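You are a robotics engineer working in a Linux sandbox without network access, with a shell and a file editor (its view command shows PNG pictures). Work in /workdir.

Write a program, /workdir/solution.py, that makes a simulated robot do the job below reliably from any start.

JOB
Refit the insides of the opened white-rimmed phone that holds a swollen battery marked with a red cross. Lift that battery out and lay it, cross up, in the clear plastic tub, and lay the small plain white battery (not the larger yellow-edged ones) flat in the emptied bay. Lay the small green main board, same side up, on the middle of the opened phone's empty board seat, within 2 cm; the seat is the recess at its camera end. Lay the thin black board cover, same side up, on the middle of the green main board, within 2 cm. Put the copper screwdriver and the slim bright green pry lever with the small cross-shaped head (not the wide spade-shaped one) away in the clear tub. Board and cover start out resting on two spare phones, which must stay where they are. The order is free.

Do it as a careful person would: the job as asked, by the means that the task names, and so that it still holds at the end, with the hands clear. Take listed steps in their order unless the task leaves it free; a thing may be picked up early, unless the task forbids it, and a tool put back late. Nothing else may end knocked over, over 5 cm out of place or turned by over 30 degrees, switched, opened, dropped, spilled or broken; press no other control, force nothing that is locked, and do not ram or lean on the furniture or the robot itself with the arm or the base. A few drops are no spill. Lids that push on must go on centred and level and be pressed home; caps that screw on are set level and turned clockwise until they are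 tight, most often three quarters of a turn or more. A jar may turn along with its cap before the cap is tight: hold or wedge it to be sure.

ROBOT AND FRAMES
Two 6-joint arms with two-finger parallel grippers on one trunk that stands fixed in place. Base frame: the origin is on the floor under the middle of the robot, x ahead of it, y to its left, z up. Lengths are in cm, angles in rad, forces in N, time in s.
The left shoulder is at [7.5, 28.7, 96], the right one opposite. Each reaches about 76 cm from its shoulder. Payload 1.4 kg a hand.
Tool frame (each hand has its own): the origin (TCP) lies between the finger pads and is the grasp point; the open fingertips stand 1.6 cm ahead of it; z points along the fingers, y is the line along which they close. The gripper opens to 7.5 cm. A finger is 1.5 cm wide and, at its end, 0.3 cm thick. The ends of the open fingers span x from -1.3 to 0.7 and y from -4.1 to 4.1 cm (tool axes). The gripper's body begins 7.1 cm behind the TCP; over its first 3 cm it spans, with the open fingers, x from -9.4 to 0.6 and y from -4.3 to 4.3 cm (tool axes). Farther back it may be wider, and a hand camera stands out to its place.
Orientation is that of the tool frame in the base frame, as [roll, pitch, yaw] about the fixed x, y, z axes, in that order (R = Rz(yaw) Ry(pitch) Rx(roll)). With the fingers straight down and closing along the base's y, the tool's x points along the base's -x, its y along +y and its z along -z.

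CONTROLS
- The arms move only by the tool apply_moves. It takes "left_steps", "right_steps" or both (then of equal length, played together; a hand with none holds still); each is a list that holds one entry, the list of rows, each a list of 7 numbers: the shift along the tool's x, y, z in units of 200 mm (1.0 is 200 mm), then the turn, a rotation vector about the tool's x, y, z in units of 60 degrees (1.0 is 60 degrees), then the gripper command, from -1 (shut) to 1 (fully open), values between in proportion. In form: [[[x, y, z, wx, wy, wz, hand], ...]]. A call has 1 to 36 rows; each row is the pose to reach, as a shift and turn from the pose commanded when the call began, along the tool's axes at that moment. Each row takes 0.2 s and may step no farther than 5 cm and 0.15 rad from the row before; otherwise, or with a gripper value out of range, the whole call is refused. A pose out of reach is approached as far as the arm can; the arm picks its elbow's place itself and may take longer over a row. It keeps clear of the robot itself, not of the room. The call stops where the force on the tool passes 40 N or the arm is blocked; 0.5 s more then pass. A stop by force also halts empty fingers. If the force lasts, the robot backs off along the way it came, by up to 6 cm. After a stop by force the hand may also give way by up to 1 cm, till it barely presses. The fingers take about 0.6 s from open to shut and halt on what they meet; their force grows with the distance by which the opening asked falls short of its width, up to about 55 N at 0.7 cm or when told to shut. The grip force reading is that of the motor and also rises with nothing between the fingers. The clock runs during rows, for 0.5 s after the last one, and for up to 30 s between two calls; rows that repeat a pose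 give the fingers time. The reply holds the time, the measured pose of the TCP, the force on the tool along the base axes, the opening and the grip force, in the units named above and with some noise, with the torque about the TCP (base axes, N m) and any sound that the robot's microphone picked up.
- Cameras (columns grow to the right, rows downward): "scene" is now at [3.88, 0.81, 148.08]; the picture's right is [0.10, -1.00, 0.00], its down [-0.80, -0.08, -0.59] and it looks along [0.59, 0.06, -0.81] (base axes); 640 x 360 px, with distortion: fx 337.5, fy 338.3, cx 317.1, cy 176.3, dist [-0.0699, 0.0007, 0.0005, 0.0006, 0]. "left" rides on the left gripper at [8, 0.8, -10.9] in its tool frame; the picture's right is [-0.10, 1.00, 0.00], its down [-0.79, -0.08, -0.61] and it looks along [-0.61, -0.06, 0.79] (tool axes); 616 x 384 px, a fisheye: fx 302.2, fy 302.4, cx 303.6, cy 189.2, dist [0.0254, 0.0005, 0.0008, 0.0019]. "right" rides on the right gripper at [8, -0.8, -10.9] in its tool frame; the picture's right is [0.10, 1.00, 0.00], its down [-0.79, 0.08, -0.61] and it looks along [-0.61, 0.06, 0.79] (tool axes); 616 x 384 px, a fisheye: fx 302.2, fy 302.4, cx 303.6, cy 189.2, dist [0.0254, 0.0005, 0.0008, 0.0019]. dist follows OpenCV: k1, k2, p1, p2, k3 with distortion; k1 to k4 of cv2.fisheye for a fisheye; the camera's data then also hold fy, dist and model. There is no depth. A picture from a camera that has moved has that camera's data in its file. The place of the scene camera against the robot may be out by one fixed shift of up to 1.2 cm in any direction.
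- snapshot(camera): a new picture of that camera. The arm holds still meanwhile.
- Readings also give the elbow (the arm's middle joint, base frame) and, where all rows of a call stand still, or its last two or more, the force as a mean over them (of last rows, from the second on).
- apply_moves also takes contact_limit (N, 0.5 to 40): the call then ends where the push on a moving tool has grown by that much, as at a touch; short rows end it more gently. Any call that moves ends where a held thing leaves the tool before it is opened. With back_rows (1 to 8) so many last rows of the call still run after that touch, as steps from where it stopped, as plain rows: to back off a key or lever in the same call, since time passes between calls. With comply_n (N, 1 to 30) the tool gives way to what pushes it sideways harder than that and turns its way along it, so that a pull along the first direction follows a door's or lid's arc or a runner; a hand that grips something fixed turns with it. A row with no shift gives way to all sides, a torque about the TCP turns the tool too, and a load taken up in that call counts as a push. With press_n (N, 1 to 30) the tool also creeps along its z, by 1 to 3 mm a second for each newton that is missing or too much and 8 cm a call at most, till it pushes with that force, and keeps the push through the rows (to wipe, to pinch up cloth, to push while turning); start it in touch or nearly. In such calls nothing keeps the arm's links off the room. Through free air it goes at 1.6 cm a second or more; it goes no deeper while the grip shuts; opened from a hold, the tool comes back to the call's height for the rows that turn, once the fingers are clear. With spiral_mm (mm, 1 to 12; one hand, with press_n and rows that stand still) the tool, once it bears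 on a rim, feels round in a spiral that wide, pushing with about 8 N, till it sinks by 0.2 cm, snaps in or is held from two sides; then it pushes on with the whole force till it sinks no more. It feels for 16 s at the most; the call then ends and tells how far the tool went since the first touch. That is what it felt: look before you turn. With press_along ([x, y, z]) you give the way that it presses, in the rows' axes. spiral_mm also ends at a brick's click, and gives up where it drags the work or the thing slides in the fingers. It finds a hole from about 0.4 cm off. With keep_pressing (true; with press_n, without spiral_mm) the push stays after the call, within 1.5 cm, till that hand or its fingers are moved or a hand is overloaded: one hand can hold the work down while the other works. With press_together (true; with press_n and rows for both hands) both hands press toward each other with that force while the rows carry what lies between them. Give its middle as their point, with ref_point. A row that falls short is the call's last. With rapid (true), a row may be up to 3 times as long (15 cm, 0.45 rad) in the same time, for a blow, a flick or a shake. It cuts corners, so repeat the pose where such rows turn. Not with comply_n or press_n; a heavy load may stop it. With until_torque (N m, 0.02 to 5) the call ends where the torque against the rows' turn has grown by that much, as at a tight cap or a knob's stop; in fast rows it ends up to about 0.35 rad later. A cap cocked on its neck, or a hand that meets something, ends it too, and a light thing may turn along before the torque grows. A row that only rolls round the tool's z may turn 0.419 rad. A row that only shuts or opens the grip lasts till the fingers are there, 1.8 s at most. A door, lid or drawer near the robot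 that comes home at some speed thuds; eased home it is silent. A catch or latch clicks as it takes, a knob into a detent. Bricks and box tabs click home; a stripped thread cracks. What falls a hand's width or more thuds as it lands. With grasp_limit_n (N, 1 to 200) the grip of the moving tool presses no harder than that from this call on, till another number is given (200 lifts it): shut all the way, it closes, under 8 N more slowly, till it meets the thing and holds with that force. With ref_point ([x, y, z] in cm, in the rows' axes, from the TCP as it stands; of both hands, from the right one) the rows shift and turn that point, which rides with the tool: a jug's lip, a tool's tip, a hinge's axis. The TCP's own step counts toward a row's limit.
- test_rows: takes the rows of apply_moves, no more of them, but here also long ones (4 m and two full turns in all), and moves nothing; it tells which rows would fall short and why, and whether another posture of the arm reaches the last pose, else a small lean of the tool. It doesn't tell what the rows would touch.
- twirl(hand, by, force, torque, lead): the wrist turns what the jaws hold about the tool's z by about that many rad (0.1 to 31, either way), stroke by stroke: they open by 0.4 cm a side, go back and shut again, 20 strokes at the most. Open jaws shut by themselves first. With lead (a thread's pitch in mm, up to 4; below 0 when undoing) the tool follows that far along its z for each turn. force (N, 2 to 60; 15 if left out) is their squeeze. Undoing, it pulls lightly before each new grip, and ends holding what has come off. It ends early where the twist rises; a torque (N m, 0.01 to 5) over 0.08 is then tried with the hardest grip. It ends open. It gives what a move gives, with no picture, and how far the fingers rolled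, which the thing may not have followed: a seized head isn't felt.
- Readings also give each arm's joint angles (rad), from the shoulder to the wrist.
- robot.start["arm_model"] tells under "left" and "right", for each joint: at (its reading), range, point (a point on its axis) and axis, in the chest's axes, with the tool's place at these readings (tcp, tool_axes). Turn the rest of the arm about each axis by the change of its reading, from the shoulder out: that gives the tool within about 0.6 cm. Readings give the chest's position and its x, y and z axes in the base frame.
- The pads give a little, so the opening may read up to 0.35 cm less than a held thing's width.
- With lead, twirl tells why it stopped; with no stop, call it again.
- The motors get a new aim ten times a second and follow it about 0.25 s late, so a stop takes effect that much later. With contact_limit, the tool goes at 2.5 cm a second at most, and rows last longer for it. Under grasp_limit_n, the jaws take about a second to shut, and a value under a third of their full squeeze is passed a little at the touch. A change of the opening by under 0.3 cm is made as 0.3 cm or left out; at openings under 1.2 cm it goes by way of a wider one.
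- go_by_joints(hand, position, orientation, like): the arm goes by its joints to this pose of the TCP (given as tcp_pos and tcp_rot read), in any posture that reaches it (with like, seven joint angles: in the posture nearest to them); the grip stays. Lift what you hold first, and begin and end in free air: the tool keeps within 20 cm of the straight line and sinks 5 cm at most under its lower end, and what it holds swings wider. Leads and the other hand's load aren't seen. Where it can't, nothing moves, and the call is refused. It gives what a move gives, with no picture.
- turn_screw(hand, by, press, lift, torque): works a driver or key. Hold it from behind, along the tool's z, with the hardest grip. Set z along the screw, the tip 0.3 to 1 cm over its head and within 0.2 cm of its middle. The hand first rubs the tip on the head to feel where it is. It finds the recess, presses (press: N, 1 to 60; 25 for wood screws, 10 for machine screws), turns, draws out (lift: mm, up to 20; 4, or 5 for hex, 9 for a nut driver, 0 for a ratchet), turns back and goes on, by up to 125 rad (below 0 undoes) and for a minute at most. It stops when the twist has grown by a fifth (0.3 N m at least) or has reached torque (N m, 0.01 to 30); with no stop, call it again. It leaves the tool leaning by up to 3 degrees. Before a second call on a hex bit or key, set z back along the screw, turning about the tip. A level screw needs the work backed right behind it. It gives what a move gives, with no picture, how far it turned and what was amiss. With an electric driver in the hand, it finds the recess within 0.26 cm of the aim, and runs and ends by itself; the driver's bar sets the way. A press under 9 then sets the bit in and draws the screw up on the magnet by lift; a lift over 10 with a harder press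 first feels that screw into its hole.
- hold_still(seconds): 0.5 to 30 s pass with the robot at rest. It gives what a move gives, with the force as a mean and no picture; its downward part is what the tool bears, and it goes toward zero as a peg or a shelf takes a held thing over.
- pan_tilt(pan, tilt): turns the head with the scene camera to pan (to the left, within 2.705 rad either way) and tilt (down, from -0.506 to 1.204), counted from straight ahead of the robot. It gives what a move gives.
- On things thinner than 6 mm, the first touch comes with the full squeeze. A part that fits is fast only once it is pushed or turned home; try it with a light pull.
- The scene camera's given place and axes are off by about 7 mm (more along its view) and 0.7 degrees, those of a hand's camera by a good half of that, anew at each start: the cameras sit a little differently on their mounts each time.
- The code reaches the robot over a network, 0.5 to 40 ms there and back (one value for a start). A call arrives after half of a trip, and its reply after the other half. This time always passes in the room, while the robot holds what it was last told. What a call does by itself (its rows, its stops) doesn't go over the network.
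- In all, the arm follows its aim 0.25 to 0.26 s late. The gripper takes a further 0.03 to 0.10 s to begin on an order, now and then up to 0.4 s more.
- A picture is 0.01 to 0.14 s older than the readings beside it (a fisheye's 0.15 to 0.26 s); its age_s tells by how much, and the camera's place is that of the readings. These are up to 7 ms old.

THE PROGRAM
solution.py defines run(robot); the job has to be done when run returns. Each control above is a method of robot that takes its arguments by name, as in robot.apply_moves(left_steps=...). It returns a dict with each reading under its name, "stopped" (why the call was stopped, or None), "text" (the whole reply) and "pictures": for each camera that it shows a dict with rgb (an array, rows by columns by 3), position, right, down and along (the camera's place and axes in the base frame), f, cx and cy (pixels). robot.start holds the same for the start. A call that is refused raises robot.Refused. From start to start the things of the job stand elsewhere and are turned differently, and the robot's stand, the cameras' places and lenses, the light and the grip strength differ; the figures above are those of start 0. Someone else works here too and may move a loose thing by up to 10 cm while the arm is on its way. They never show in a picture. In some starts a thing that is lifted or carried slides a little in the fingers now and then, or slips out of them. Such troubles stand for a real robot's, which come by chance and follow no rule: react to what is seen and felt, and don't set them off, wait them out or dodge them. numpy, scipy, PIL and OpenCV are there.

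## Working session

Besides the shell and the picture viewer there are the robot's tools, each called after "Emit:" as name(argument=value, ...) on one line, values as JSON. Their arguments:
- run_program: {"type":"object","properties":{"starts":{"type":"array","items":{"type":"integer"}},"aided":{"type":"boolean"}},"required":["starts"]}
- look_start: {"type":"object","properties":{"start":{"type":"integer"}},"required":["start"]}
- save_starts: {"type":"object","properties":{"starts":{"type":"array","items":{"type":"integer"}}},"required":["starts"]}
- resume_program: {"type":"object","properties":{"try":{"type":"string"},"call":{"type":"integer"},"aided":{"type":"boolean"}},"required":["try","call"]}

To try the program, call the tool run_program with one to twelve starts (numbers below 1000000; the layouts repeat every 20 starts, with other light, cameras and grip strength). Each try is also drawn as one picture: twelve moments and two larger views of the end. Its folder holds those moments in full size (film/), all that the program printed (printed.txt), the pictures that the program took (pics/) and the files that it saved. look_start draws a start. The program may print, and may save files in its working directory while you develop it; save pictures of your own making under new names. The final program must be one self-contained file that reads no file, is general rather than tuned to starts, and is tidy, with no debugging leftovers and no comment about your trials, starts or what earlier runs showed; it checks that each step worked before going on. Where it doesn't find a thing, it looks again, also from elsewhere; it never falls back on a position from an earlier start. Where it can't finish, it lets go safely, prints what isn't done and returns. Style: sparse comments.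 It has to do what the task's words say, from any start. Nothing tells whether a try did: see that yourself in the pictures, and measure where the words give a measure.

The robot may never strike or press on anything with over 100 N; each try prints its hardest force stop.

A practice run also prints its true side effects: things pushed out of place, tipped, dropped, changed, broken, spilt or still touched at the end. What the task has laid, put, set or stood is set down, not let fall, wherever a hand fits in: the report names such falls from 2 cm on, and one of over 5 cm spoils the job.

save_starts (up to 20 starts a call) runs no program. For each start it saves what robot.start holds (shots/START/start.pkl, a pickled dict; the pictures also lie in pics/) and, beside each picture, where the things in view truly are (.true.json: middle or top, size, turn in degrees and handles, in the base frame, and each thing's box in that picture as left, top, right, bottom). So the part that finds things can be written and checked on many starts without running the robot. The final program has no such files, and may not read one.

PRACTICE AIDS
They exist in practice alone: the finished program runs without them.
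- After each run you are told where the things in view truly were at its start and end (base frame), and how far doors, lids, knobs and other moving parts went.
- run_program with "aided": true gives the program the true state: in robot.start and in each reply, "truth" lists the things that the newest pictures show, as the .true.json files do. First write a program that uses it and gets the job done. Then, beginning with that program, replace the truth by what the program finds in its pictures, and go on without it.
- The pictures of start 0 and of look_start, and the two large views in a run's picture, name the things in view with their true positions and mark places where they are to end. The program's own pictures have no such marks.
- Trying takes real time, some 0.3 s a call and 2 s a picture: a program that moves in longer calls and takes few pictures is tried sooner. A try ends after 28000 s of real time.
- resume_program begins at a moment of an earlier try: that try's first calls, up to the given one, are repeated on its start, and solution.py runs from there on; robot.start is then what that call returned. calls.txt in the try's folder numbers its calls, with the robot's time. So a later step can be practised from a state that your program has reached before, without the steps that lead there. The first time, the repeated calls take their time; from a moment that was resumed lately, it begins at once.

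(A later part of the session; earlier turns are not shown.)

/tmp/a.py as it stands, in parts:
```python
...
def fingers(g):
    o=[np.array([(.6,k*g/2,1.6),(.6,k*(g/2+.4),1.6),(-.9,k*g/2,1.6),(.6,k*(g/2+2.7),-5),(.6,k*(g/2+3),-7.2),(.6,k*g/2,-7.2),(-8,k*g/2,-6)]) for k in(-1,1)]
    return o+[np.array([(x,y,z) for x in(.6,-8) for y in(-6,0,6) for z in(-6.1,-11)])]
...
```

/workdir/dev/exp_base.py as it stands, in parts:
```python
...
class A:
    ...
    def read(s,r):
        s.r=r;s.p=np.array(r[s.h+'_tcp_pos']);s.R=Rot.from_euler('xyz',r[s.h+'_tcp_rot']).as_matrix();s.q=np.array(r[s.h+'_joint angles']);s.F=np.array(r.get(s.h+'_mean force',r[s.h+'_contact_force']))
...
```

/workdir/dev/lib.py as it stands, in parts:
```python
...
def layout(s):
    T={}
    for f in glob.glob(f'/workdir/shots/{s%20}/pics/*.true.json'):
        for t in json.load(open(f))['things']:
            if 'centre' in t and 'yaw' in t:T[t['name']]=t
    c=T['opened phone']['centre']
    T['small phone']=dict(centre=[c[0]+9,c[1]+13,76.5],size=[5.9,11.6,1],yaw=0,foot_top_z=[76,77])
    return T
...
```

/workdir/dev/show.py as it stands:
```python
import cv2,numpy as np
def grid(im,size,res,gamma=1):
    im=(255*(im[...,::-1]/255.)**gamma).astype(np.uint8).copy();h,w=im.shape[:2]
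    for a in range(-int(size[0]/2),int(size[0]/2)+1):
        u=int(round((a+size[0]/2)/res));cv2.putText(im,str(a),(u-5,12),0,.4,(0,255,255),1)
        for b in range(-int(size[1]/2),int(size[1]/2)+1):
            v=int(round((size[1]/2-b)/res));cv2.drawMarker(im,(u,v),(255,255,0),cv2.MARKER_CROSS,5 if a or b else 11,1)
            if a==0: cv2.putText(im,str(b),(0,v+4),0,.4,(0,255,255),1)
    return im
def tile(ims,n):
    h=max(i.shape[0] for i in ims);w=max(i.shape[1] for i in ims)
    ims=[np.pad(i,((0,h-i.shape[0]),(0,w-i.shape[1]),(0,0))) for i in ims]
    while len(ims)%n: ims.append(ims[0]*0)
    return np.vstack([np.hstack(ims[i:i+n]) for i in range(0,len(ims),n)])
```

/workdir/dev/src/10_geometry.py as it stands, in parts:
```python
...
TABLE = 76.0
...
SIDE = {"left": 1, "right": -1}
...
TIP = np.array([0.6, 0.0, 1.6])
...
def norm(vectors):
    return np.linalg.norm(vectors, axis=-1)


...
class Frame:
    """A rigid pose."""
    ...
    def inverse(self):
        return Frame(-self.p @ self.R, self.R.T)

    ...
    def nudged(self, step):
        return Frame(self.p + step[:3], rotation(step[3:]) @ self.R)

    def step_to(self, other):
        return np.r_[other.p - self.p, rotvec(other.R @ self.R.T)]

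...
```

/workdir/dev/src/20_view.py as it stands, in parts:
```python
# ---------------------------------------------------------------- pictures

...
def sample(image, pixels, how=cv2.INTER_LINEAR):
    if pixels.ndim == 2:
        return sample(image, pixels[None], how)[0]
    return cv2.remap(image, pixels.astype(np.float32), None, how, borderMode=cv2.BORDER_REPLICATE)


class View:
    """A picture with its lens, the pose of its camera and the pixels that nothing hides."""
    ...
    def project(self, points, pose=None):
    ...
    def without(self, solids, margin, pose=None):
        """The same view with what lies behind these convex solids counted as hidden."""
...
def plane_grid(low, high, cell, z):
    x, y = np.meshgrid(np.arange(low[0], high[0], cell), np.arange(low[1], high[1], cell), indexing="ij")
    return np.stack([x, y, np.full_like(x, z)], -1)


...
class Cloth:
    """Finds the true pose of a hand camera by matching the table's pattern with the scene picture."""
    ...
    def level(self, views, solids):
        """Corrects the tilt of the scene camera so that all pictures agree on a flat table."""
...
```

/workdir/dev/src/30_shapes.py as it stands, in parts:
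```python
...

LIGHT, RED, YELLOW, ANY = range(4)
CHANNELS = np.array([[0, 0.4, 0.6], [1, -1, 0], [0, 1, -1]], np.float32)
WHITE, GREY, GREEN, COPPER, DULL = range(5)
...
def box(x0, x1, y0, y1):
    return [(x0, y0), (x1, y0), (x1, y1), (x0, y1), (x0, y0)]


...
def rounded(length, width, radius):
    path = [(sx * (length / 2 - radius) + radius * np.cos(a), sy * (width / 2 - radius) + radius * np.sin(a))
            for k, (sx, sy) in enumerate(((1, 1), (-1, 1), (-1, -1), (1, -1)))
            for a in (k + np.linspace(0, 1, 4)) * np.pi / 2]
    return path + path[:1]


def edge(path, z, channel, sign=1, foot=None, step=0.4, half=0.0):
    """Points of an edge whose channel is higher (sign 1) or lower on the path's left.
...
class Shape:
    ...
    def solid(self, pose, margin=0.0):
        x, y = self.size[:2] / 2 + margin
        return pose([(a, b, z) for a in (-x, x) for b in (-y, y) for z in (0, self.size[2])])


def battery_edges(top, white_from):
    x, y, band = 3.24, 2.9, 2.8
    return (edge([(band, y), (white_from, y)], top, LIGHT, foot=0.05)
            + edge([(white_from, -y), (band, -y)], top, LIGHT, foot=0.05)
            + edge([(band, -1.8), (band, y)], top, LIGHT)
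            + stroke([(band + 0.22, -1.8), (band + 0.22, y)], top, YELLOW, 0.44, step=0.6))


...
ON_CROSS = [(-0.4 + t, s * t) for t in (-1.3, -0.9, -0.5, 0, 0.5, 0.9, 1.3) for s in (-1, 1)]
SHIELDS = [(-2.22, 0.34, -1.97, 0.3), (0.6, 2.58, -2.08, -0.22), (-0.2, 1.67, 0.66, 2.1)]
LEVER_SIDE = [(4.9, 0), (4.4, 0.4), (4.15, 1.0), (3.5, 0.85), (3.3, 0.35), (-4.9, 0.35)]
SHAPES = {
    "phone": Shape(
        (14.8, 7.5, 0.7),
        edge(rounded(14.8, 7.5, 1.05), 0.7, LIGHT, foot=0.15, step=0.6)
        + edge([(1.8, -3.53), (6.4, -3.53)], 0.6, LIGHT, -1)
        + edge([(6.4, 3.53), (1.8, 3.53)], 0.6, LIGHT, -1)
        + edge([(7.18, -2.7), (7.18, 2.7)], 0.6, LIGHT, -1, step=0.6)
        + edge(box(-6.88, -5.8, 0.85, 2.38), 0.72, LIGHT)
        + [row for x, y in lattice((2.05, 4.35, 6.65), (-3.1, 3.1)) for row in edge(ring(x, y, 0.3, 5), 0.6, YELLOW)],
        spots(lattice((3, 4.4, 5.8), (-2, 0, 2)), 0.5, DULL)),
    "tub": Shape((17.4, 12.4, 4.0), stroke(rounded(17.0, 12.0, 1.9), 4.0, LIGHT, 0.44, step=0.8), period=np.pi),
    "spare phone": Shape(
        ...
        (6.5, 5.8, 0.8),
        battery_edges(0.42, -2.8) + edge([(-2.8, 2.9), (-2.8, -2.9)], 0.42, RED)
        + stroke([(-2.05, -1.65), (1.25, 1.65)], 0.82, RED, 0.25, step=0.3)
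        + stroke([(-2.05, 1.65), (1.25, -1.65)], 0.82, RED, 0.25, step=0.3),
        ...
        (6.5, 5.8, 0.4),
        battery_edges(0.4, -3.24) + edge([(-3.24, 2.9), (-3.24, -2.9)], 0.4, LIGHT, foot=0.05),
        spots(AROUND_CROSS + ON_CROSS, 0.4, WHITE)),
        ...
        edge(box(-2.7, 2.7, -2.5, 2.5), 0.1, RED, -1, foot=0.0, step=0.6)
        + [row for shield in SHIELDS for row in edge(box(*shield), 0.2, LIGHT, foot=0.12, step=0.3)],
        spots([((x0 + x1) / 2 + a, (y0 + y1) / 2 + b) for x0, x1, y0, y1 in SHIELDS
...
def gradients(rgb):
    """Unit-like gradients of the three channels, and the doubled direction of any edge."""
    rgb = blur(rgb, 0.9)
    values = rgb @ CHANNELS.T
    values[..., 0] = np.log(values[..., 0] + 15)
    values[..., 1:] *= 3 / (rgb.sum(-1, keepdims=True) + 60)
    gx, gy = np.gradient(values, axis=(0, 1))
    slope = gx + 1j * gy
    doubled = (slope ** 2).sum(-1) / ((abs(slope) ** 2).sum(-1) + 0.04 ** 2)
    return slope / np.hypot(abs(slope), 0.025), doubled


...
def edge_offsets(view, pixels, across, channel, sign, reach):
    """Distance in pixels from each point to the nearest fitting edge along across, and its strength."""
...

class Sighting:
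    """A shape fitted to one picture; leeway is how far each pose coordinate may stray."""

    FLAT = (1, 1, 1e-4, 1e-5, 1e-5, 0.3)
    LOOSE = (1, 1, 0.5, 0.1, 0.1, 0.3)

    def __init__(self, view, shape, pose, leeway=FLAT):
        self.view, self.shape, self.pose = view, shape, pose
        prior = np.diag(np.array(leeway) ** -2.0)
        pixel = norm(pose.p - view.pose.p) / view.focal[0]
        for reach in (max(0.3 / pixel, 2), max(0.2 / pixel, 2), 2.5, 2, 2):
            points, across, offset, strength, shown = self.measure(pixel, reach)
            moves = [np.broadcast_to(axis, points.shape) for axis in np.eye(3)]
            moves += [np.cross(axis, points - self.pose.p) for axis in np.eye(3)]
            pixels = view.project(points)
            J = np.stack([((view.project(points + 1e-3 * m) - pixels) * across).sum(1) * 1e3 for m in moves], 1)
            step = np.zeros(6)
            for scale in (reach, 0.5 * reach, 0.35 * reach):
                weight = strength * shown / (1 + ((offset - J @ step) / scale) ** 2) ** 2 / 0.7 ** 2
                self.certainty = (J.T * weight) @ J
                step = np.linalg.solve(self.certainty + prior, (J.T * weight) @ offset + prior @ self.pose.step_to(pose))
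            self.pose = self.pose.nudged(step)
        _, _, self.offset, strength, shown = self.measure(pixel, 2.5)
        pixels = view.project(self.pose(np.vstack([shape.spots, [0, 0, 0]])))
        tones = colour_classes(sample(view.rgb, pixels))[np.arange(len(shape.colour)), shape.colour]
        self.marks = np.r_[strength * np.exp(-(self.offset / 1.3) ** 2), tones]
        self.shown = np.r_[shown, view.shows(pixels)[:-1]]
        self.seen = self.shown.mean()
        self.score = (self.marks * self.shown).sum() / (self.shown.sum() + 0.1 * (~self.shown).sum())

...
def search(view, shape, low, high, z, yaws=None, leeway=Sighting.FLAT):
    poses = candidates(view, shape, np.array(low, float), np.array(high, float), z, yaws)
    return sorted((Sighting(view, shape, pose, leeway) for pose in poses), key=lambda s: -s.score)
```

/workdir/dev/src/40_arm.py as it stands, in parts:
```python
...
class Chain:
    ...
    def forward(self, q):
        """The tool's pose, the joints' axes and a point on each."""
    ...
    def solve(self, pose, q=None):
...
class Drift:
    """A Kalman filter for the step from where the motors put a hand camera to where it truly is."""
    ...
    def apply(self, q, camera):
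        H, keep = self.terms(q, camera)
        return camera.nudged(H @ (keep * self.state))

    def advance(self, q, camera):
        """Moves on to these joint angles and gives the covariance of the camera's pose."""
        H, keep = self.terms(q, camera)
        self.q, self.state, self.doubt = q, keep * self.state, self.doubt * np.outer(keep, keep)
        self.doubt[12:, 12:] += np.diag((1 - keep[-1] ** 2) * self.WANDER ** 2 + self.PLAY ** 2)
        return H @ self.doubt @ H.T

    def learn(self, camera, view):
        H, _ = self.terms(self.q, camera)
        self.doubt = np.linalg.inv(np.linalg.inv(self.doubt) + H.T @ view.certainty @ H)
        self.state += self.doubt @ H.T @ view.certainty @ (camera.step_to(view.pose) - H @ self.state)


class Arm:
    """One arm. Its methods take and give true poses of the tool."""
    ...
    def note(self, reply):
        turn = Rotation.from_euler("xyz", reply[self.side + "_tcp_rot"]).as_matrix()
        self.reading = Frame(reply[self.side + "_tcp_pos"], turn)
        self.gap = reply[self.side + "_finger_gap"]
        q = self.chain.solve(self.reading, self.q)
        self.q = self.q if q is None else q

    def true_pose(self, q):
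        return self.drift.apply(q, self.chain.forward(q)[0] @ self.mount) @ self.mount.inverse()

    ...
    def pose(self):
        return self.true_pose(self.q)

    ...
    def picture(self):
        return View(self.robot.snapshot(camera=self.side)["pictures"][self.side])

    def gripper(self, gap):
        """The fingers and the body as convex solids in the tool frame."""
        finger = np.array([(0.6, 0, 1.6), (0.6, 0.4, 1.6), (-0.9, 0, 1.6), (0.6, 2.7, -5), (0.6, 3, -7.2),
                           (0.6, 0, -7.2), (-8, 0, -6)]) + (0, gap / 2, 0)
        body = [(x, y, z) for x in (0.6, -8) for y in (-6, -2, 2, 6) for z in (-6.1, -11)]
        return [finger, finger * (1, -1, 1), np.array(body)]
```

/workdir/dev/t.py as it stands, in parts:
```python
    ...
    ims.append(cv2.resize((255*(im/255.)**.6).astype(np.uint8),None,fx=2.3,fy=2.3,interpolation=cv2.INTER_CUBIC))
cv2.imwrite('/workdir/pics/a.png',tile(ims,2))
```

```bash
cd /workdir/dev; cat > fing.py <<'E'
from lib import *
import lib
from scipy.optimize import least_squares
from scipy.sparse import lil_matrix
lib.CHANNELS[0]=(.6,.3,.1)
V0=np.array([(.6,2.4,-4.8),(.6,1.75,-3.6),(.6,.78,-1.1),(.6,.33,1.6),(.6,.05,1.6),(-.8,.05,1.6),(-3.,.05,-.7),(-5.,0.05,-2.8)])
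N=[3,6,8,2,5,6,5]
def outline(V,gap):
    P=[];T=[]
    for k in(1,-1):
        W=(V+(0,gap/2,0))*(1,k,1)
        for a,b,n in zip(W,W[1:],N):
            t=(np.arange(n)[:,None]+.8)/(n+.6);P.append(a+t*(b-a));T.append(np.tile((b-a)/norm(b-a)*k,(n,1)))
    return np.vstack(P),np.vstack(T)
sets=[]
for f in sorted(glob.glob('/workdir/runs/007_*/log.pkl')):
    L=pickle.load(open(f,'rb'))
    for s in SIDE:
        vs=[]
        for n,kw,r in L:
            if s+'_tcp_pos' in r:last=r
            if n=='snapshot' and kw['camera']==s:
                v=View(r['pictures'][s]);v.gap=last[s+'_finger_gap']
                m=Frame(last[s+'_tcp_pos'],Rotation.from_euler('xyz',last[s+'_tcp_rot']).as_matrix()).inverse()@v.given
                if v.gap>1:vs.append(v)
        sets.append([f[-16:-8]+s[0],m,vs])
print([v.gap for v in sets[0][2]],[v.gap for v in sets[5][2]])
X=np.zeros((len(sets),6));V=V0.copy();SIG=np.array([.25,.25,.25,.005,.005,.005])
for it,reach in enumerate((14,10,6,3,2,2)):
    obs=[]
    for i,(nm,m,vs) in enumerate(sets):
        for v in vs:
            P,T=outline(V,v.gap);c=m.nudged(X[i]);u=v.project(P,c);al=v.project(P+.01*T,c)-u;ac=al[:,::-1]*(-1,1)/norm(al)[:,None]
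            off,st=edge_offsets(v,u,ac,np.zeros(len(u),int),-np.ones(len(u)),reach)
            obs.append((i,v,ac,(u*ac).sum(1)+off,st))
    def res(x,raw=False):
        X=x[:len(sets)*6].reshape(-1,6);V=x[len(sets)*6:].reshape(-1,3)
        r=[((v.project(outline(V,v.gap)[0],sets[i][1].nudged(X[i]))*ac).sum(1)-d)*st for i,v,ac,d,st in obs]
        if raw:return np.array(r)
        r=np.concatenate(r);sc=reach/4;r=np.sign(r)*np.sqrt(np.log1p((r/sc)**2))*sc/.5
        return np.r_[r,(X/SIG).ravel(),(V-V0).ravel()/(.001 if it<2 else .3)]
    n=len(obs[0][3]);nx=X.size+V.size;S=lil_matrix((len(obs)*n+nx,nx))
    for k,o in enumerate(obs):S[k*n:k*n+n,o[0]*6:o[0]*6+6]=1
    S[:len(obs)*n,X.size:]=1
    for k in range(nx):S[len(obs)*n+k,k]=1
    x=np.r_[X.ravel(),V.ravel()]
    x=least_squares(res,x,jac_sparsity=S,x_scale='jac',max_nfev=12,tr_options=dict(atol=1e-10,btol=1e-10,maxiter=3000)).x;X=x[:X.size].reshape(-1,6);V=x[X.size:].reshape(-1,3)
    R=res(x,True);print(reach,np.median(abs(R)))
print(V);print(np.median(R,0).reshape(2,-1))
for s,x,r in zip(sets,X,R.reshape(len(sets),-1)):print(s[0],x[:3]@s[1].R,np.degrees(x[3:]@s[1].R),np.median(abs(r)).round(2))
pickle.dump((V,{s[0]:s[1].nudged(x) for s,x in zip(sets,X)}),open('fing.pkl','wb'))
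ims=[]
for i in(0,3):
  for v in sets[i][2][:2]:
    im=cv2.resize((255*(v.rgb[130:330,90:510,::-1]/255.)**.6).astype(np.uint8),None,fx=2.3,fy=2.3,interpolation=cv2.INTER_CUBIC)
    for u in v.project(outline(V,v.gap)[0],sets[i][1].nudged(X[i])):cv2.circle(im,tuple(np.round((u-(90,130)+.5)*2.3-.5).astype(int).tolist()),2,(255,255,0),-1)
    ims.append(im)
cv2.imwrite('/workdir/pics/a.png',tile(ims,2))
E
time python fing.py
```

```text
[7.49, 1.98, 7.49, 4.49] [7.5, 2.03, 7.5, 4.5]
14 0.47066166151613564
10 0.4364100917089262
6 0.11404054161824834
3 0.09827857315148172
2 0.08952666931936769
2 0.09001907848745265
[[ 0.65  2.28 -4.85]
 [ 0.65  1.75 -3.59]
 [ 0.63  0.75 -1.18]
 [ 0.61  0.27  1.6 ]
 [ 0.53  0.03  1.62]
 [-0.61  0.01  1.5 ]
 [-2.17  0.04 -0.35]
 [-4.72  0.22 -3.14]]
[[ 0.01  0.   -0.    0.01 -0.01  0.    0.   -0.04 -0.   -0.02 -0.02  0.    0.    0.    0.    0.    0.    0.    0.    0.01  0.    0.   -0.02  0.04  0.1  -0.   -0.14 -0.22  0.    0.09  0.02  0.
   0.    0.   -0.02]
 [-0.   -0.    0.    0.    0.03  0.    0.02  0.   -0.    0.    0.04  0.02  0.03  0.    0.02  0.    0.   -0.02  0.    0.   -0.   -0.02 -0.01  0.09  0.16  0.   -0.11 -0.25 -0.    0.14  0.03  0.02
   0.03 -0.   -0.  ]]
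_start20l [ 0.53 -0.33  1.42] [-0.07  0.07 -0.06] 0.09
_start20r [-0.09  0.16 -0.24] [-0.08 -0.36  0.06] 0.09
_start22l [-0.05  0.03  0.44] [0.04 0.19 0.11] 0.09
_start22r [-0.4   0.57  0.45] [-0.12 -0.3   0.22] 0.1
_start23l [-0.32 -0.07  0.24] [0.43 0.27 0.42] 0.1
_start23r [-0.02  0.    0.22] [ 0.26 -0.48  0.05] 0.09
_start27l [-0.03  0.1   0.59] [-0.02  0.08  0.49] 0.09
_start27r [-0.27  0.08  0.06] [ 0.12  0.2  -0.08] 0.09
_start29l [ 0.14 -0.14 -0.14] [-0.14  0.34  0.18] 0.09
_start29r [-0.02 -0.23 -0.72] [ 0.09 -0.05 -0.16] 0.07
_start30l [ 0.07 -0.46 -0.16] [ 0.27 -0.12  0.27] 0.1
_start30r [-0.    0.06  1.25] [-0.37  0.05 -0.08] 0.09
_start32l [ 0.31 -0.51 -0.12] [ 0.39  0.19 -0.25] 0.09
_start32r [ 0.06  0.08 -0.36] [0.07 0.21 0.43] 0.08
_start33l [ 0.15 -0.12  0.04] [ 0.17 -0.14 -0.54] 0.11
_start33r [-0.04  0.31 -0.23] [-0.29 -0.26 -0.28] 0.09
_start34l [-0.28  0.16 -0.11] [ 0.13  0.13 -0.25] 0.08
_start34r [-0.2   0.21 -0.52] [ 0.37 -0.04  0.49] 0.08
_start35l [-0.16  0.5  -0.07] [-0.21 -0.15  0.11] 0.08
_start35r [-0.03  0.01  0.43] [-0.24 -0.01 -0.17] 0.12
_start36l [-0.27 -0.04 -0.68] [ 0.19 -0.1   0.33] 0.09
_start36r [-0.2  -0.01 -0.6 ] [-0.66 -0.05  0.13] 0.09
_start39l [-0.2  -0.07 -0.41] [ 0.05  0.27 -0.14] 0.1
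_start39r [-0.41  0.25 -0.18] [-0.37 -0.23  0.  ] 0.07
real	0m52.656s
user	0m51.871s
sys	0m0.544s
```

View /workdir/pics/a.png

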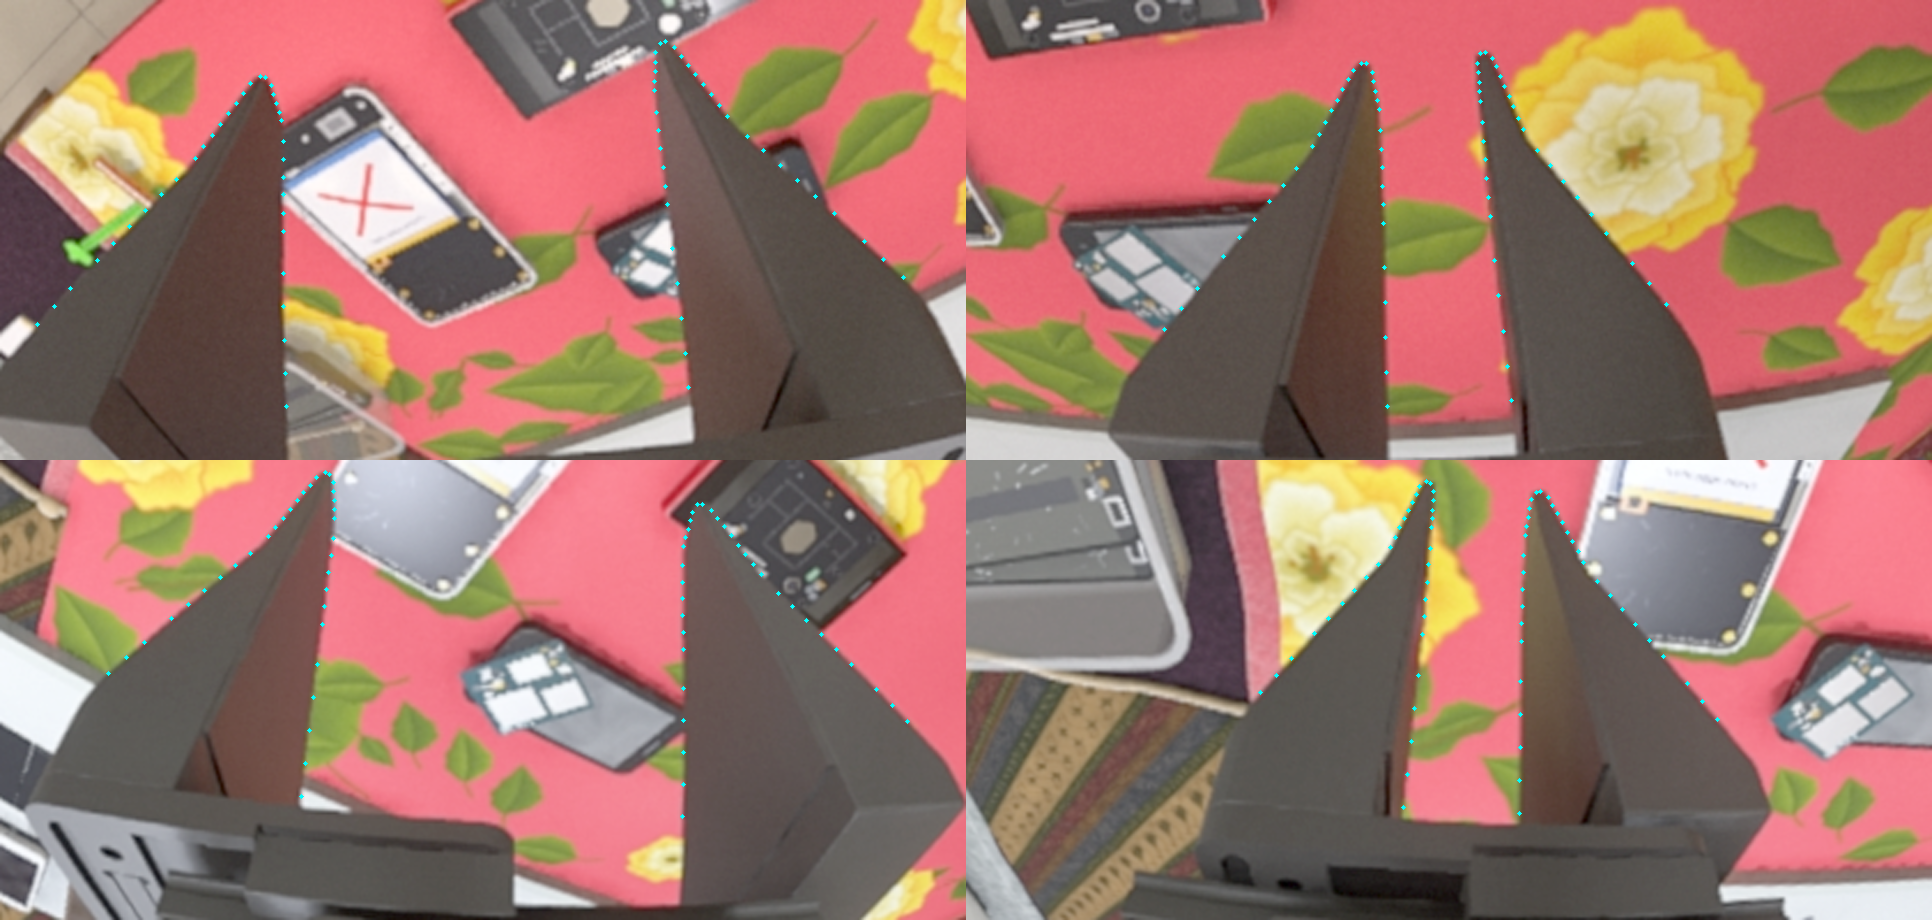

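```bash
cd /workdir/dev; python - <<'E'
p='src/30_shapes.py';s=open(p).read()
def rep(a,b):
    global s
    assert s.count(a)==1,(a,s.count(a));s=s.replace(a,b)
rep('''LIGHT, RED, YELLOW, ANY = range(4)
CHANNELS = np.array([[0, 0.4, 0.6], [1, -1, 0], [0, 1, -1]], np.float32)''','''LIGHT, RED, YELLOW, BRIGHT, ANY = range(5)
CHANNELS = np.array([[0, 0.4, 0.6], [1, -1, 0], [0, 1, -1], [0.6, 0.3, 0.1]], np.float32)''')
rep("values = rgb @ CHANNELS.T\n","values = rgb @ CHANNELS[:BRIGHT].T\n")
rep('''def battery_edges(top, white_from):
    x, y, band = 3.24, 2.9, 2.8
    return (edge([(band, y), (white_from, y)], top, LIGHT, foot=0.05)
            + edge([(white_from, -y), (band, -y)], top, LIGHT, foot=0.05)
''','''def battery_edges(top, foot, white_from):
    y, band = 2.9, 2.79
    return (edge([(band, y), (white_from, y)], top, LIGHT, foot=foot)
            + edge([(white_from, -y), (band, -y)], top, LIGHT, foot=foot)
''')
rep("battery_edges(0.42, -2.8) + edge([(-2.8, 2.9), (-2.8, -2.9)], 0.42, RED)","battery_edges(0.44, 0.44, -2.8) + edge([(-2.8, 2.9), (-2.8, -2.9)], 0.44, RED)")
rep("battery_edges(0.4, -3.24)","battery_edges(0.4, 0.05, -3.24)")
s=s.replace("0.82, RED","0.8, RED")
rep('''        edge(rounded(14.8, 7.5, 1.05), 0.7, LIGHT, foot=0.15, step=0.6)
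        + edge([(1.8, -3.53), (6.4, -3.53)], 0.6, LIGHT, -1)
        + edge([(6.4, 3.53), (1.8, 3.53)], 0.6, LIGHT, -1)
        + edge([(7.18, -2.7), (7.18, 2.7)], 0.6, LIGHT, -1, step=0.6)
        + edge(box(-6.88, -5.8, 0.85, 2.38), 0.72, LIGHT)
''','''        edge(rounded(14.8, 7.5, 1.05), 0.72, LIGHT, foot=0.15, step=0.6)
        + edge([(1.8, -3.53), (6.4, -3.53)], 0.7, LIGHT, -1)
        + edge([(6.4, 3.53), (1.8, 3.53)], 0.7, LIGHT, -1)
        + edge([(7.18, -2.7), (7.18, 2.7)], 0.7, LIGHT, -1, step=0.6)
        + edge([(-7.18, 2.7), (-7.18, -2.7)], 0.7, LIGHT, -1, step=0.6)
        + edge(box(-6.88, -5.8, 0.72, 2.24), 0.68, LIGHT)
''')
rep("edge(box(*shield), 0.2, LIGHT, foot=0.12","edge(box(*shield), 0.19, LIGHT, foot=0.12")
rep("SHIELDS = [(-2.22, 0.34, -1.97, 0.3), (0.6, 2.58, -2.08, -0.22), (-0.2, 1.67, 0.66, 2.1)]","SHIELDS = [(-2.19, 0.31, -1.94, 0.27), (0.63, 2.55, -2.05, -0.25), (-0.17, 1.64, 0.69, 2.07)]")
rep("4.0, LIGHT, 0.44, step=0.8)","3.95, LIGHT, 0.5, step=0.8)")
rep('''    """A shape fitted to one picture; leeway is how far each pose coordinate may stray."""
''','''    """A shape fitted to one picture; leeway is how far it may stray along and about its own axes."""
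''')
rep('''    LOOSE = (1,''','''    LEVEL = (1, 1, 0.5, 1e-5, 1e-5, 0.3)
    LOOSE = (1,''')
rep("        prior = np.diag(np.array(leeway) ** -2.0)\n","        prior = stiffness(pose, leeway)\n")
rep('''class Sighting:''','''def stiffness(pose, leeway):
    axes = np.kron(np.eye(2), pose.R) / leeway
    return axes @ axes.T


def pixel_rates(view, camera, points, across, centre):
    """How far points move along across in the picture as they shift and turn about a centre."""
    moves = [np.broadcast_to(axis, points.shape) for axis in np.eye(3)]
    moves += [np.cross(axis, points - centre) for axis in np.eye(3)]
    shifts = view.project(points + 1e-3 * np.array(moves), camera) - view.project(points, camera)
    return 1e3 * (shifts * across).sum(-1).T


class Sighting:''')
rep('''            moves = [np.broadcast_to(axis, points.shape) for axis in np.eye(3)]
            moves += [np.cross(axis, points - self.pose.p) for axis in np.eye(3)]
            pixels = view.project(points)
            J = np.stack([((view.project(points + 1e-3 * m) - pixels) * across).sum(1) * 1e3 for m in moves], 1)
''','''            J = pixel_rates(view, view.pose, points, across, self.pose.p)
''')
s+='''FINGER_OUTLINE = np.array([(0.65, 2.28, -4.85), (0.65, 1.75, -3.59), (0.63, 0.75, -1.18), (0.61, 0.27, 1.6),
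                           (0.53, 0.03, 1.62), (-0.61, 0.01, 1.5), (-2.17, 0.04, -0.35), (-4.72, 0.22, -3.14)])


def finger_edges(gap):
    points, ways = [], []
    for sign in (1, -1):
        corners = (FINGER_OUTLINE + (0, gap / 2, 0)) * (1, sign, 1)
        for a, b, count in zip(corners, corners[1:], (3, 6, 8, 2, 5, 6, 5)):
            points += [a + (k + 0.8) / (count + 0.6) * (b - a) for k in range(count)]
            ways += [sign * (b - a)] * count
    return np.array(points), np.array(ways)


def fit_mount(views, given):
    """The pose of a hand camera in its tool frame, from the outline of the fingers."""
    mount, prior = given, stiffness(given, (0.3, 0.3, 0.6, 0.005, 0.005, 0.005))
    for reach in (20, 14, 10, 6, 4, 2, 2):
        rows = []
        for view in views:
            points, ways = finger_edges(view.gap)
            pixels = view.project(points, mount)
            along = view.project(points + 0.01 * ways, mount) - pixels
            across = along[:, ::-1] * (-1, 1) / norm(along)[:, None]
            found = edge_offsets(view, pixels, across, np.full(len(points), BRIGHT), -np.ones(len(points)), reach)
            rows.append(np.column_stack([*found, -pixel_rates(view, mount, points, across, mount.p)]))
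        rows, step = np.vstack(rows), np.zeros(6)
        offset, strength, J = rows[:, 0], rows[:, 1], rows[:, 2:]
        for scale in (reach, 0.5 * reach, 0.25 * reach):
            weight = 8 * strength ** 2 / (1 + ((offset - J @ step) / scale) ** 2)
            step = np.linalg.solve((J.T * weight) @ J + prior, (J.T * weight) @ offset + prior @ mount.step_to(given))
        mount = mount.nudged(step)
    return mount


def gripper_solids(gap):
    """The fingers and the gripper's body as convex solids in the tool frame."""
    finger = np.array([(0.6, 0, 1.6), (0.6, 0.3, 1.6), (-0.8, 0, 1.6), (0.6, 2.7, -5), (0.6, 3, -7.2),
                       (0.6, 0, -7.2), (-8, 0, -6)]) + (0, gap / 2, 0)
    body = [(x, y, z) for x in (0.6, -8) for y in (-7, -3, 0, 3, 7) for z in (-5.9, -11)]
    return [finger, finger * (1, -1, 1), np.array(body)]


'''
open(p,'w').write(s)
p='src/40_arm.py';s=open(p).read()
s=s[:s.index("    def gripper(self, gap)")].rstrip()+"\n\n\n"
rep('''        return View(self.robot.snapshot(camera=self.side)["pictures"][self.side])
''','''        view = View(self.robot.snapshot(camera=self.side)["pictures"][self.side])
        view.q, view.gap = self.q, self.gap
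        return view
''')
rep('''        self.doubt = np.linalg.inv(np.linalg.inv(self.doubt) + H.T @ view.certainty @ H)
        self.state += self.doubt @ H.T @ view.certainty @ (camera.step_to(view.pose) - H @ self.state)
''','''        surprise = camera.step_to(view.pose) - H @ self.state
        self.state += self.doubt @ H.T @ np.linalg.solve(H @ self.doubt @ H.T, surprise)
        self.doubt = np.linalg.inv(np.linalg.inv(self.doubt) + H.T @ view.certainty @ H)
''')
open(p,'w').write(s)
E
cat > src/50_bench.py <<'E'
# ---------------------------------------------------------------- what lies where

class Bench:
    """Keeps track of the things on the table, in the frame of the first scene picture."""

    def __init__(self, robot, arms):
        self.robot, self.arms = robot, arms
        self.poses, self.spares, self.cloth = {}, [], None

    def solids(self, but=None):
        solids = [SHAPES[name].solid(pose, 0.6) for name, pose in self.poses.items() if name != but]
        return solids + [SHAPES["spare phone"].solid(pose, 0.8) for pose in self.spares]

    def locate(self, arm, view):
        """The view without the gripper, at the camera's true pose."""
        view = view.without(gripper_solids(view.gap), 4, arm.mount)
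        camera = arm.chain.forward(view.q)[0] @ arm.mount
        doubt = arm.drift.advance(view.q, camera)
        self.cloth.locate(view, self.solids(), arm.drift.apply(view.q, camera), doubt)
        arm.drift.learn(camera, view)
        return view

    def list_things(self, scene):
        low, high = self.area
        spares = search(scene, SHAPES["spare phone"], low, high, TABLE)
        self.spares = [s.pose for s in spares if s.score > 0.3]
        for name, height in START_HEIGHT.items():
            self.poses[name] = search(scene, SHAPES[name], low, high, TABLE + height)[0].pose

    def calibrate(self, shots):
        for arm in self.arms:
            arm.mount = fit_mount([view for owner, view in shots if owner is arm], arm.mount)
        views = [self.locate(arm, view) for arm, view in shots]
        views = [view for view in views if view.alike]
        self.cloth.level(views, self.solids())
        ratios = []
        for view in views:
            phone = Sighting(view, SHAPES["phone"], self.poses["phone"], Sighting.LEVEL)
            if phone.score > 0.45 and phone.seen > 0.6:
                ratios.append((view.pose.p[2] - phone.pose.p[2]) / (view.pose.p[2] - TABLE))
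        self.ratios = ratios
        self.cloth.rescale(np.median(ratios or [1.0]), self.poses["phone"].p)
        for arm in self.arms:
            arm.drift = Drift(arm.chain)
        return [self.locate(arm, view) for arm, view in shots]


START_HEIGHT = {"tub": 0, "white battery": 0, "main board": 1, "board cover": 1, "screwdriver": 0.2, "pry lever": 0}
E
cat >> src/20_view.py <<'E'
    def rescale(self, factor, centre):
        scene = self.view.pose
        self.view.pose = Frame(centre + factor * (scene.p - centre), scene.R)


E
tail -12 src/20_view.py
cat > t.py <<'E'
from lib import *
V,M=pickle.load(open('fing.pkl','rb'))
for f in sorted(glob.glob('/workdir/runs/007_*/log.pkl'))[int(sys.argv[1])::2]:
    L=pickle.load(open(f,'rb'));n=int(f[-10:-8]);T=layout(n)
    class R:start=L[0][2]
    arms={s:Arm(R,s) for s in SIDE};shots=[]
    for nm,kw,r in L:
        if 'left_tcp_pos' in r:
            for a in arms.values():a.note(r)
        if nm=='snapshot':
            v=View(r['pictures'][kw['camera']])
            if kw['camera']=='scene':scene=v
            else:
                a=arms[kw['camera']];v.q,v.gap=a.q,a.gap
                if v.gap>1:shots.append((a,v))
    t=time.time();B=Bench(R,list(arms.values()));ph=search(scene,SHAPES['phone'],(22,-35),(75,35),TABLE);B.poses['phone']=p=ph[0].pose;B.area=(p.p[:2]+(-15,-50),p.p[:2]+(20,35))
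    B.list_things(scene);B.cloth=Cloth(scene.without(B.solids(),2),p.p);vs=B.calibrate(shots)
    print(n,'t%.1f'%(time.time()-t),'phone',np.array([s.score for s in ph]),'mount',[norm(a.mount.inverse()(TIP)-M[f[-16:-8]+s[0]].inverse()(TIP)).round(3).item() for s,a in arms.items()],'alike',np.array([v.alike for v in vs]),'ratio',(np.array(B.ratios)-1)*100)
    off=p.p-true_pose(T,'phone').p
    print('   ',{k[:7]:round(float(norm((q.p-off-true_pose(T,k).p)[:2])),1) for k,q in B.poses.items()},[(s.p-p.p)[:2].round() for s in B.spares])
    scene.pose=B.cloth.view.pose
    pickle.dump((scene,vs,B.poses),open(f[:-7]+'v.pkl','wb'))
E
python t.py 0 > o0 & python t.py 1 > o1; wait; cat o0 o1
```

```text
                parts.append((own @ b[:6], own @ link))
            tilt = np.linalg.solve(A, rhs)
            self.view.pose = scene.nudged(swing @ tilt)
            for view, (free, tied) in zip(views, parts):
                view.pose = view.pose.nudged(free - tied @ tilt)


    def rescale(self, factor, centre):
        scene = self.view.pose
        self.view.pose = Frame(centre + factor * (scene.p - centre), scene.R)


20 t6.3 phone [0.57 0.48 0.39 0.36] mount [0.015, 0.014] alike [0.97 0.96 0.95 0.96 0.97 0.97 0.96 0.97] ratio [-1.09 -2.51  1.59 -2.51 -2.38]
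    {'phone': 0.0, 'tub': 0.8, 'white b': 1.1, 'main bo': 0.3, 'board c': 0.6, 'screwdr': 29.7, 'pry lev': 0.9} [array([ 9., 13.]), array([-6., 14.]), array([-2., -1.]), array([ 8., 13.])]
23 t6.7 phone [0.55 0.49 0.48 0.44] mount [0.017, 0.021] alike [0.98 0.98 0.97 0.97 0.98 0.98 0.93 0.98] ratio [-1.87 -2.82 -3.91 -1.93 -3.22]
    {'phone': 0.0, 'tub': 0.8, 'white b': 1.0, 'main bo': 0.6, 'board c': 0.6, 'screwdr': 30.5, 'pry lev': 0.8} [array([ 9., 13.]), array([-5., 14.]), array([-2., -1.]), array([ 2., -1.])]
29 t7.6 phone [0.56 0.45 0.4  0.37] mount [0.016, 0.012] alike [0.96 0.96 0.95 0.96 0.98 0.98 0.97 0.98] ratio [-1.6  -1.88 -2.04 -2.02 -1.97]
    {'phone': 0.0, 'tub': 0.3, 'white b': 0.6, 'main bo': 0.7, 'board c': 0.4, 'screwdr': 28.8, 'pry lev': 0.6} [array([ 9., 13.]), array([-2., -1.]), array([-4., 15.]), array([ -9., -31.])]
32 t5.7 phone [0.59 0.46 0.44 0.33] mount [0.016, 0.019] alike [0.98 0.98 0.98 0.98 0.98 0.99 0.98 0.99] ratio [-0.21 -0.8  -0.79 -0.81 -0.93 -0.33 -0.85]
    {'phone': 0.0, 'tub': 0.3, 'white b': 0.5, 'main bo': 0.2, 'board c': 0.2, 'screwdr': 28.7, 'pry lev': 0.4} [array([ 9., 13.]), array([-2., -1.]), array([-5., 14.]), array([  3., -29.])]
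34 t6.9 phone [0.6  0.49 0.44 0.37] mount [0.016, 0.026] alike [0.97 0.96 0.95 0.96 0.95 0.97 0.93 0.97] ratio [ 0.09 -1.03 -1.1  -1.78 -0.94 -0.82]
    {'phone': 0.0, 'tub': 0.2, 'white b': 0.4, 'main bo': 0.3, 'board c': 0.1, 'screwdr': 29.6, 'pry lev': 0.4} [array([ 9., 13.]), array([-4., 14.]), array([-2., -1.]), array([ 2., -1.])]
36 t6.5 phone [0.65 0.5  0.45 0.36] mount [0.03, 0.021] alike [0.98 0.98 0.97 0.98 0.98 0.98 0.97 0.98] ratio [0.38 0.34 0.29 0.24 0.47 0.33]
    {'phone': 0.0, 'tub': 0.2, 'white b': 0.6, 'main bo': 0.1, 'board c': 0.0, 'screwdr': 28.8, 'pry lev': 0.1} [array([ 9., 13.]), array([-2., -1.]), array([ 1., -1.]), array([-4., 14.])]
22 t5.5 phone [0.61 0.45 0.41 0.4 ] mount [0.02, 0.017] alike [0.98 0.98 0.97 0.98 0.98 0.98 0.97 0.98] ratio [-0.61 -0.78 -0.35 -0.95 -1.15 -0.36 -0.26]
    {'phone': 0.0, 'tub': 0.3, 'white b': 0.3, 'main bo': 0.1, 'board c': 0.1, 'screwdr': 26.7, 'pry lev': 0.3} [array([ 9., 13.]), array([-5., 14.]), array([-2.,  1.]), array([-2., -1.])]
27 t7.1 phone [0.51 0.49 0.38 0.35] mount [0.008, 0.017] alike [0.97 0.97 0.95 0.95 0.97 0.97 0.96 0.97] ratio []
    {'phone': 0.0, 'tub': 26.4, 'white b': 54.9, 'main bo': 24.5, 'board c': 19.0, 'screwdr': 26.9, 'pry lev': 26.5} [array([-8., 25.]), array([-4., 27.]), array([-15.,  -5.])]
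30 t5.5 phone [0.55 0.48 0.4  0.38] mount [0.013, 0.012] alike [0.96 0.97 0.95 0.96 0.96 0.96 0.94 0.96] ratio [ 0.52 -0.06  0.31 -0.07 -0.44  0.05 -0.21]
    {'phone': 0.0, 'tub': 0.0, 'white b': 0.1, 'main bo': 0.0, 'board c': 0.0, 'screwdr': 22.7, 'pry lev': 0.3} [array([ 9., 13.]), array([-2.,  1.]), array([2., 1.]), array([-4., 14.])]
33 t5.6 phone [0.63 0.47 0.42 0.36] mount [0.02, 0.013] alike [0.97 0.97 0.96 0.97 0.97 0.98 0.95 0.98] ratio [1.05 0.47 2.67 0.62 0.25 1.13 0.95 1.13]
    {'phone': 0.0, 'tub': 0.3, 'white b': 0.5, 'main bo': 0.3, 'board c': 0.2, 'screwdr': 29.2, 'pry lev': 0.3} [array([ 9., 13.]), array([-2.,  1.]), array([-5., 14.]), array([ -5., -25.])]
35 t6.3 phone [0.57 0.46 0.45 0.45] mount [0.014, 0.008] alike [0.96 0.95 0.95 0.96 0.97 0.98 0.95 0.97] ratio [2.89 2.12 2.11 3.58]
    {'phone': 0.0, 'tub': 0.7, 'white b': 0.9, 'main bo': 0.3, 'board c': 0.3, 'screwdr': 27.5, 'pry lev': 0.3} [array([ 9., 13.]), array([-2., -1.]), array([1., 0.]), array([-4., 13.])]
39 t6.4 phone [0.66 0.46 0.45 0.37] mount [0.018, 0.016] alike [0.99 0.98 0.98 0.98 0.99 0.98 0.98 0.98] ratio [ 0.75  0.41  0.6   0.43 -0.62  0.26  0.8   0.31]
    {'phone': 0.0, 'tub': 0.2, 'white b': 0.2, 'main bo': 0.2, 'board c': 0.1, 'screwdr': 9.7, 'pry lev': 0.1} [array([ 9., 13.]), array([-2., -1.]), array([-5., 14.]), array([ -9., -30.])]
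```

```bash
cd /workdir/dev; python - <<'E'
s=open('src/20_view.py').read().replace("tied @ tilt)\n\n\n    def","tied @ tilt)\n\n    def");open('src/20_view.py','w').write(s)
E
cat > t2.py <<'E'
from lib import *
ims=[]
for n in (27,20,39,35,23,33):
    sc,vs,P=pickle.load(open(f'/workdir/runs/007_start{n}/v.pkl','rb'));T=layout(n);sc.pose=sc.given
    c=true_pose(T,'phone').p
    g=plane_grid(c[:2]+(-17,-45),c[:2]+(42,28),.115,TABLE)[::-1,::-1]
    ims.append(np.clip(sample(sc.rgb,sc.project(g),cv2.INTER_CUBIC),0,255)[...,::-1].astype(np.uint8))
cv2.imwrite('/workdir/pics/a.png',tile(ims,3))
E
python t2.py
```

```text
(no output)
```

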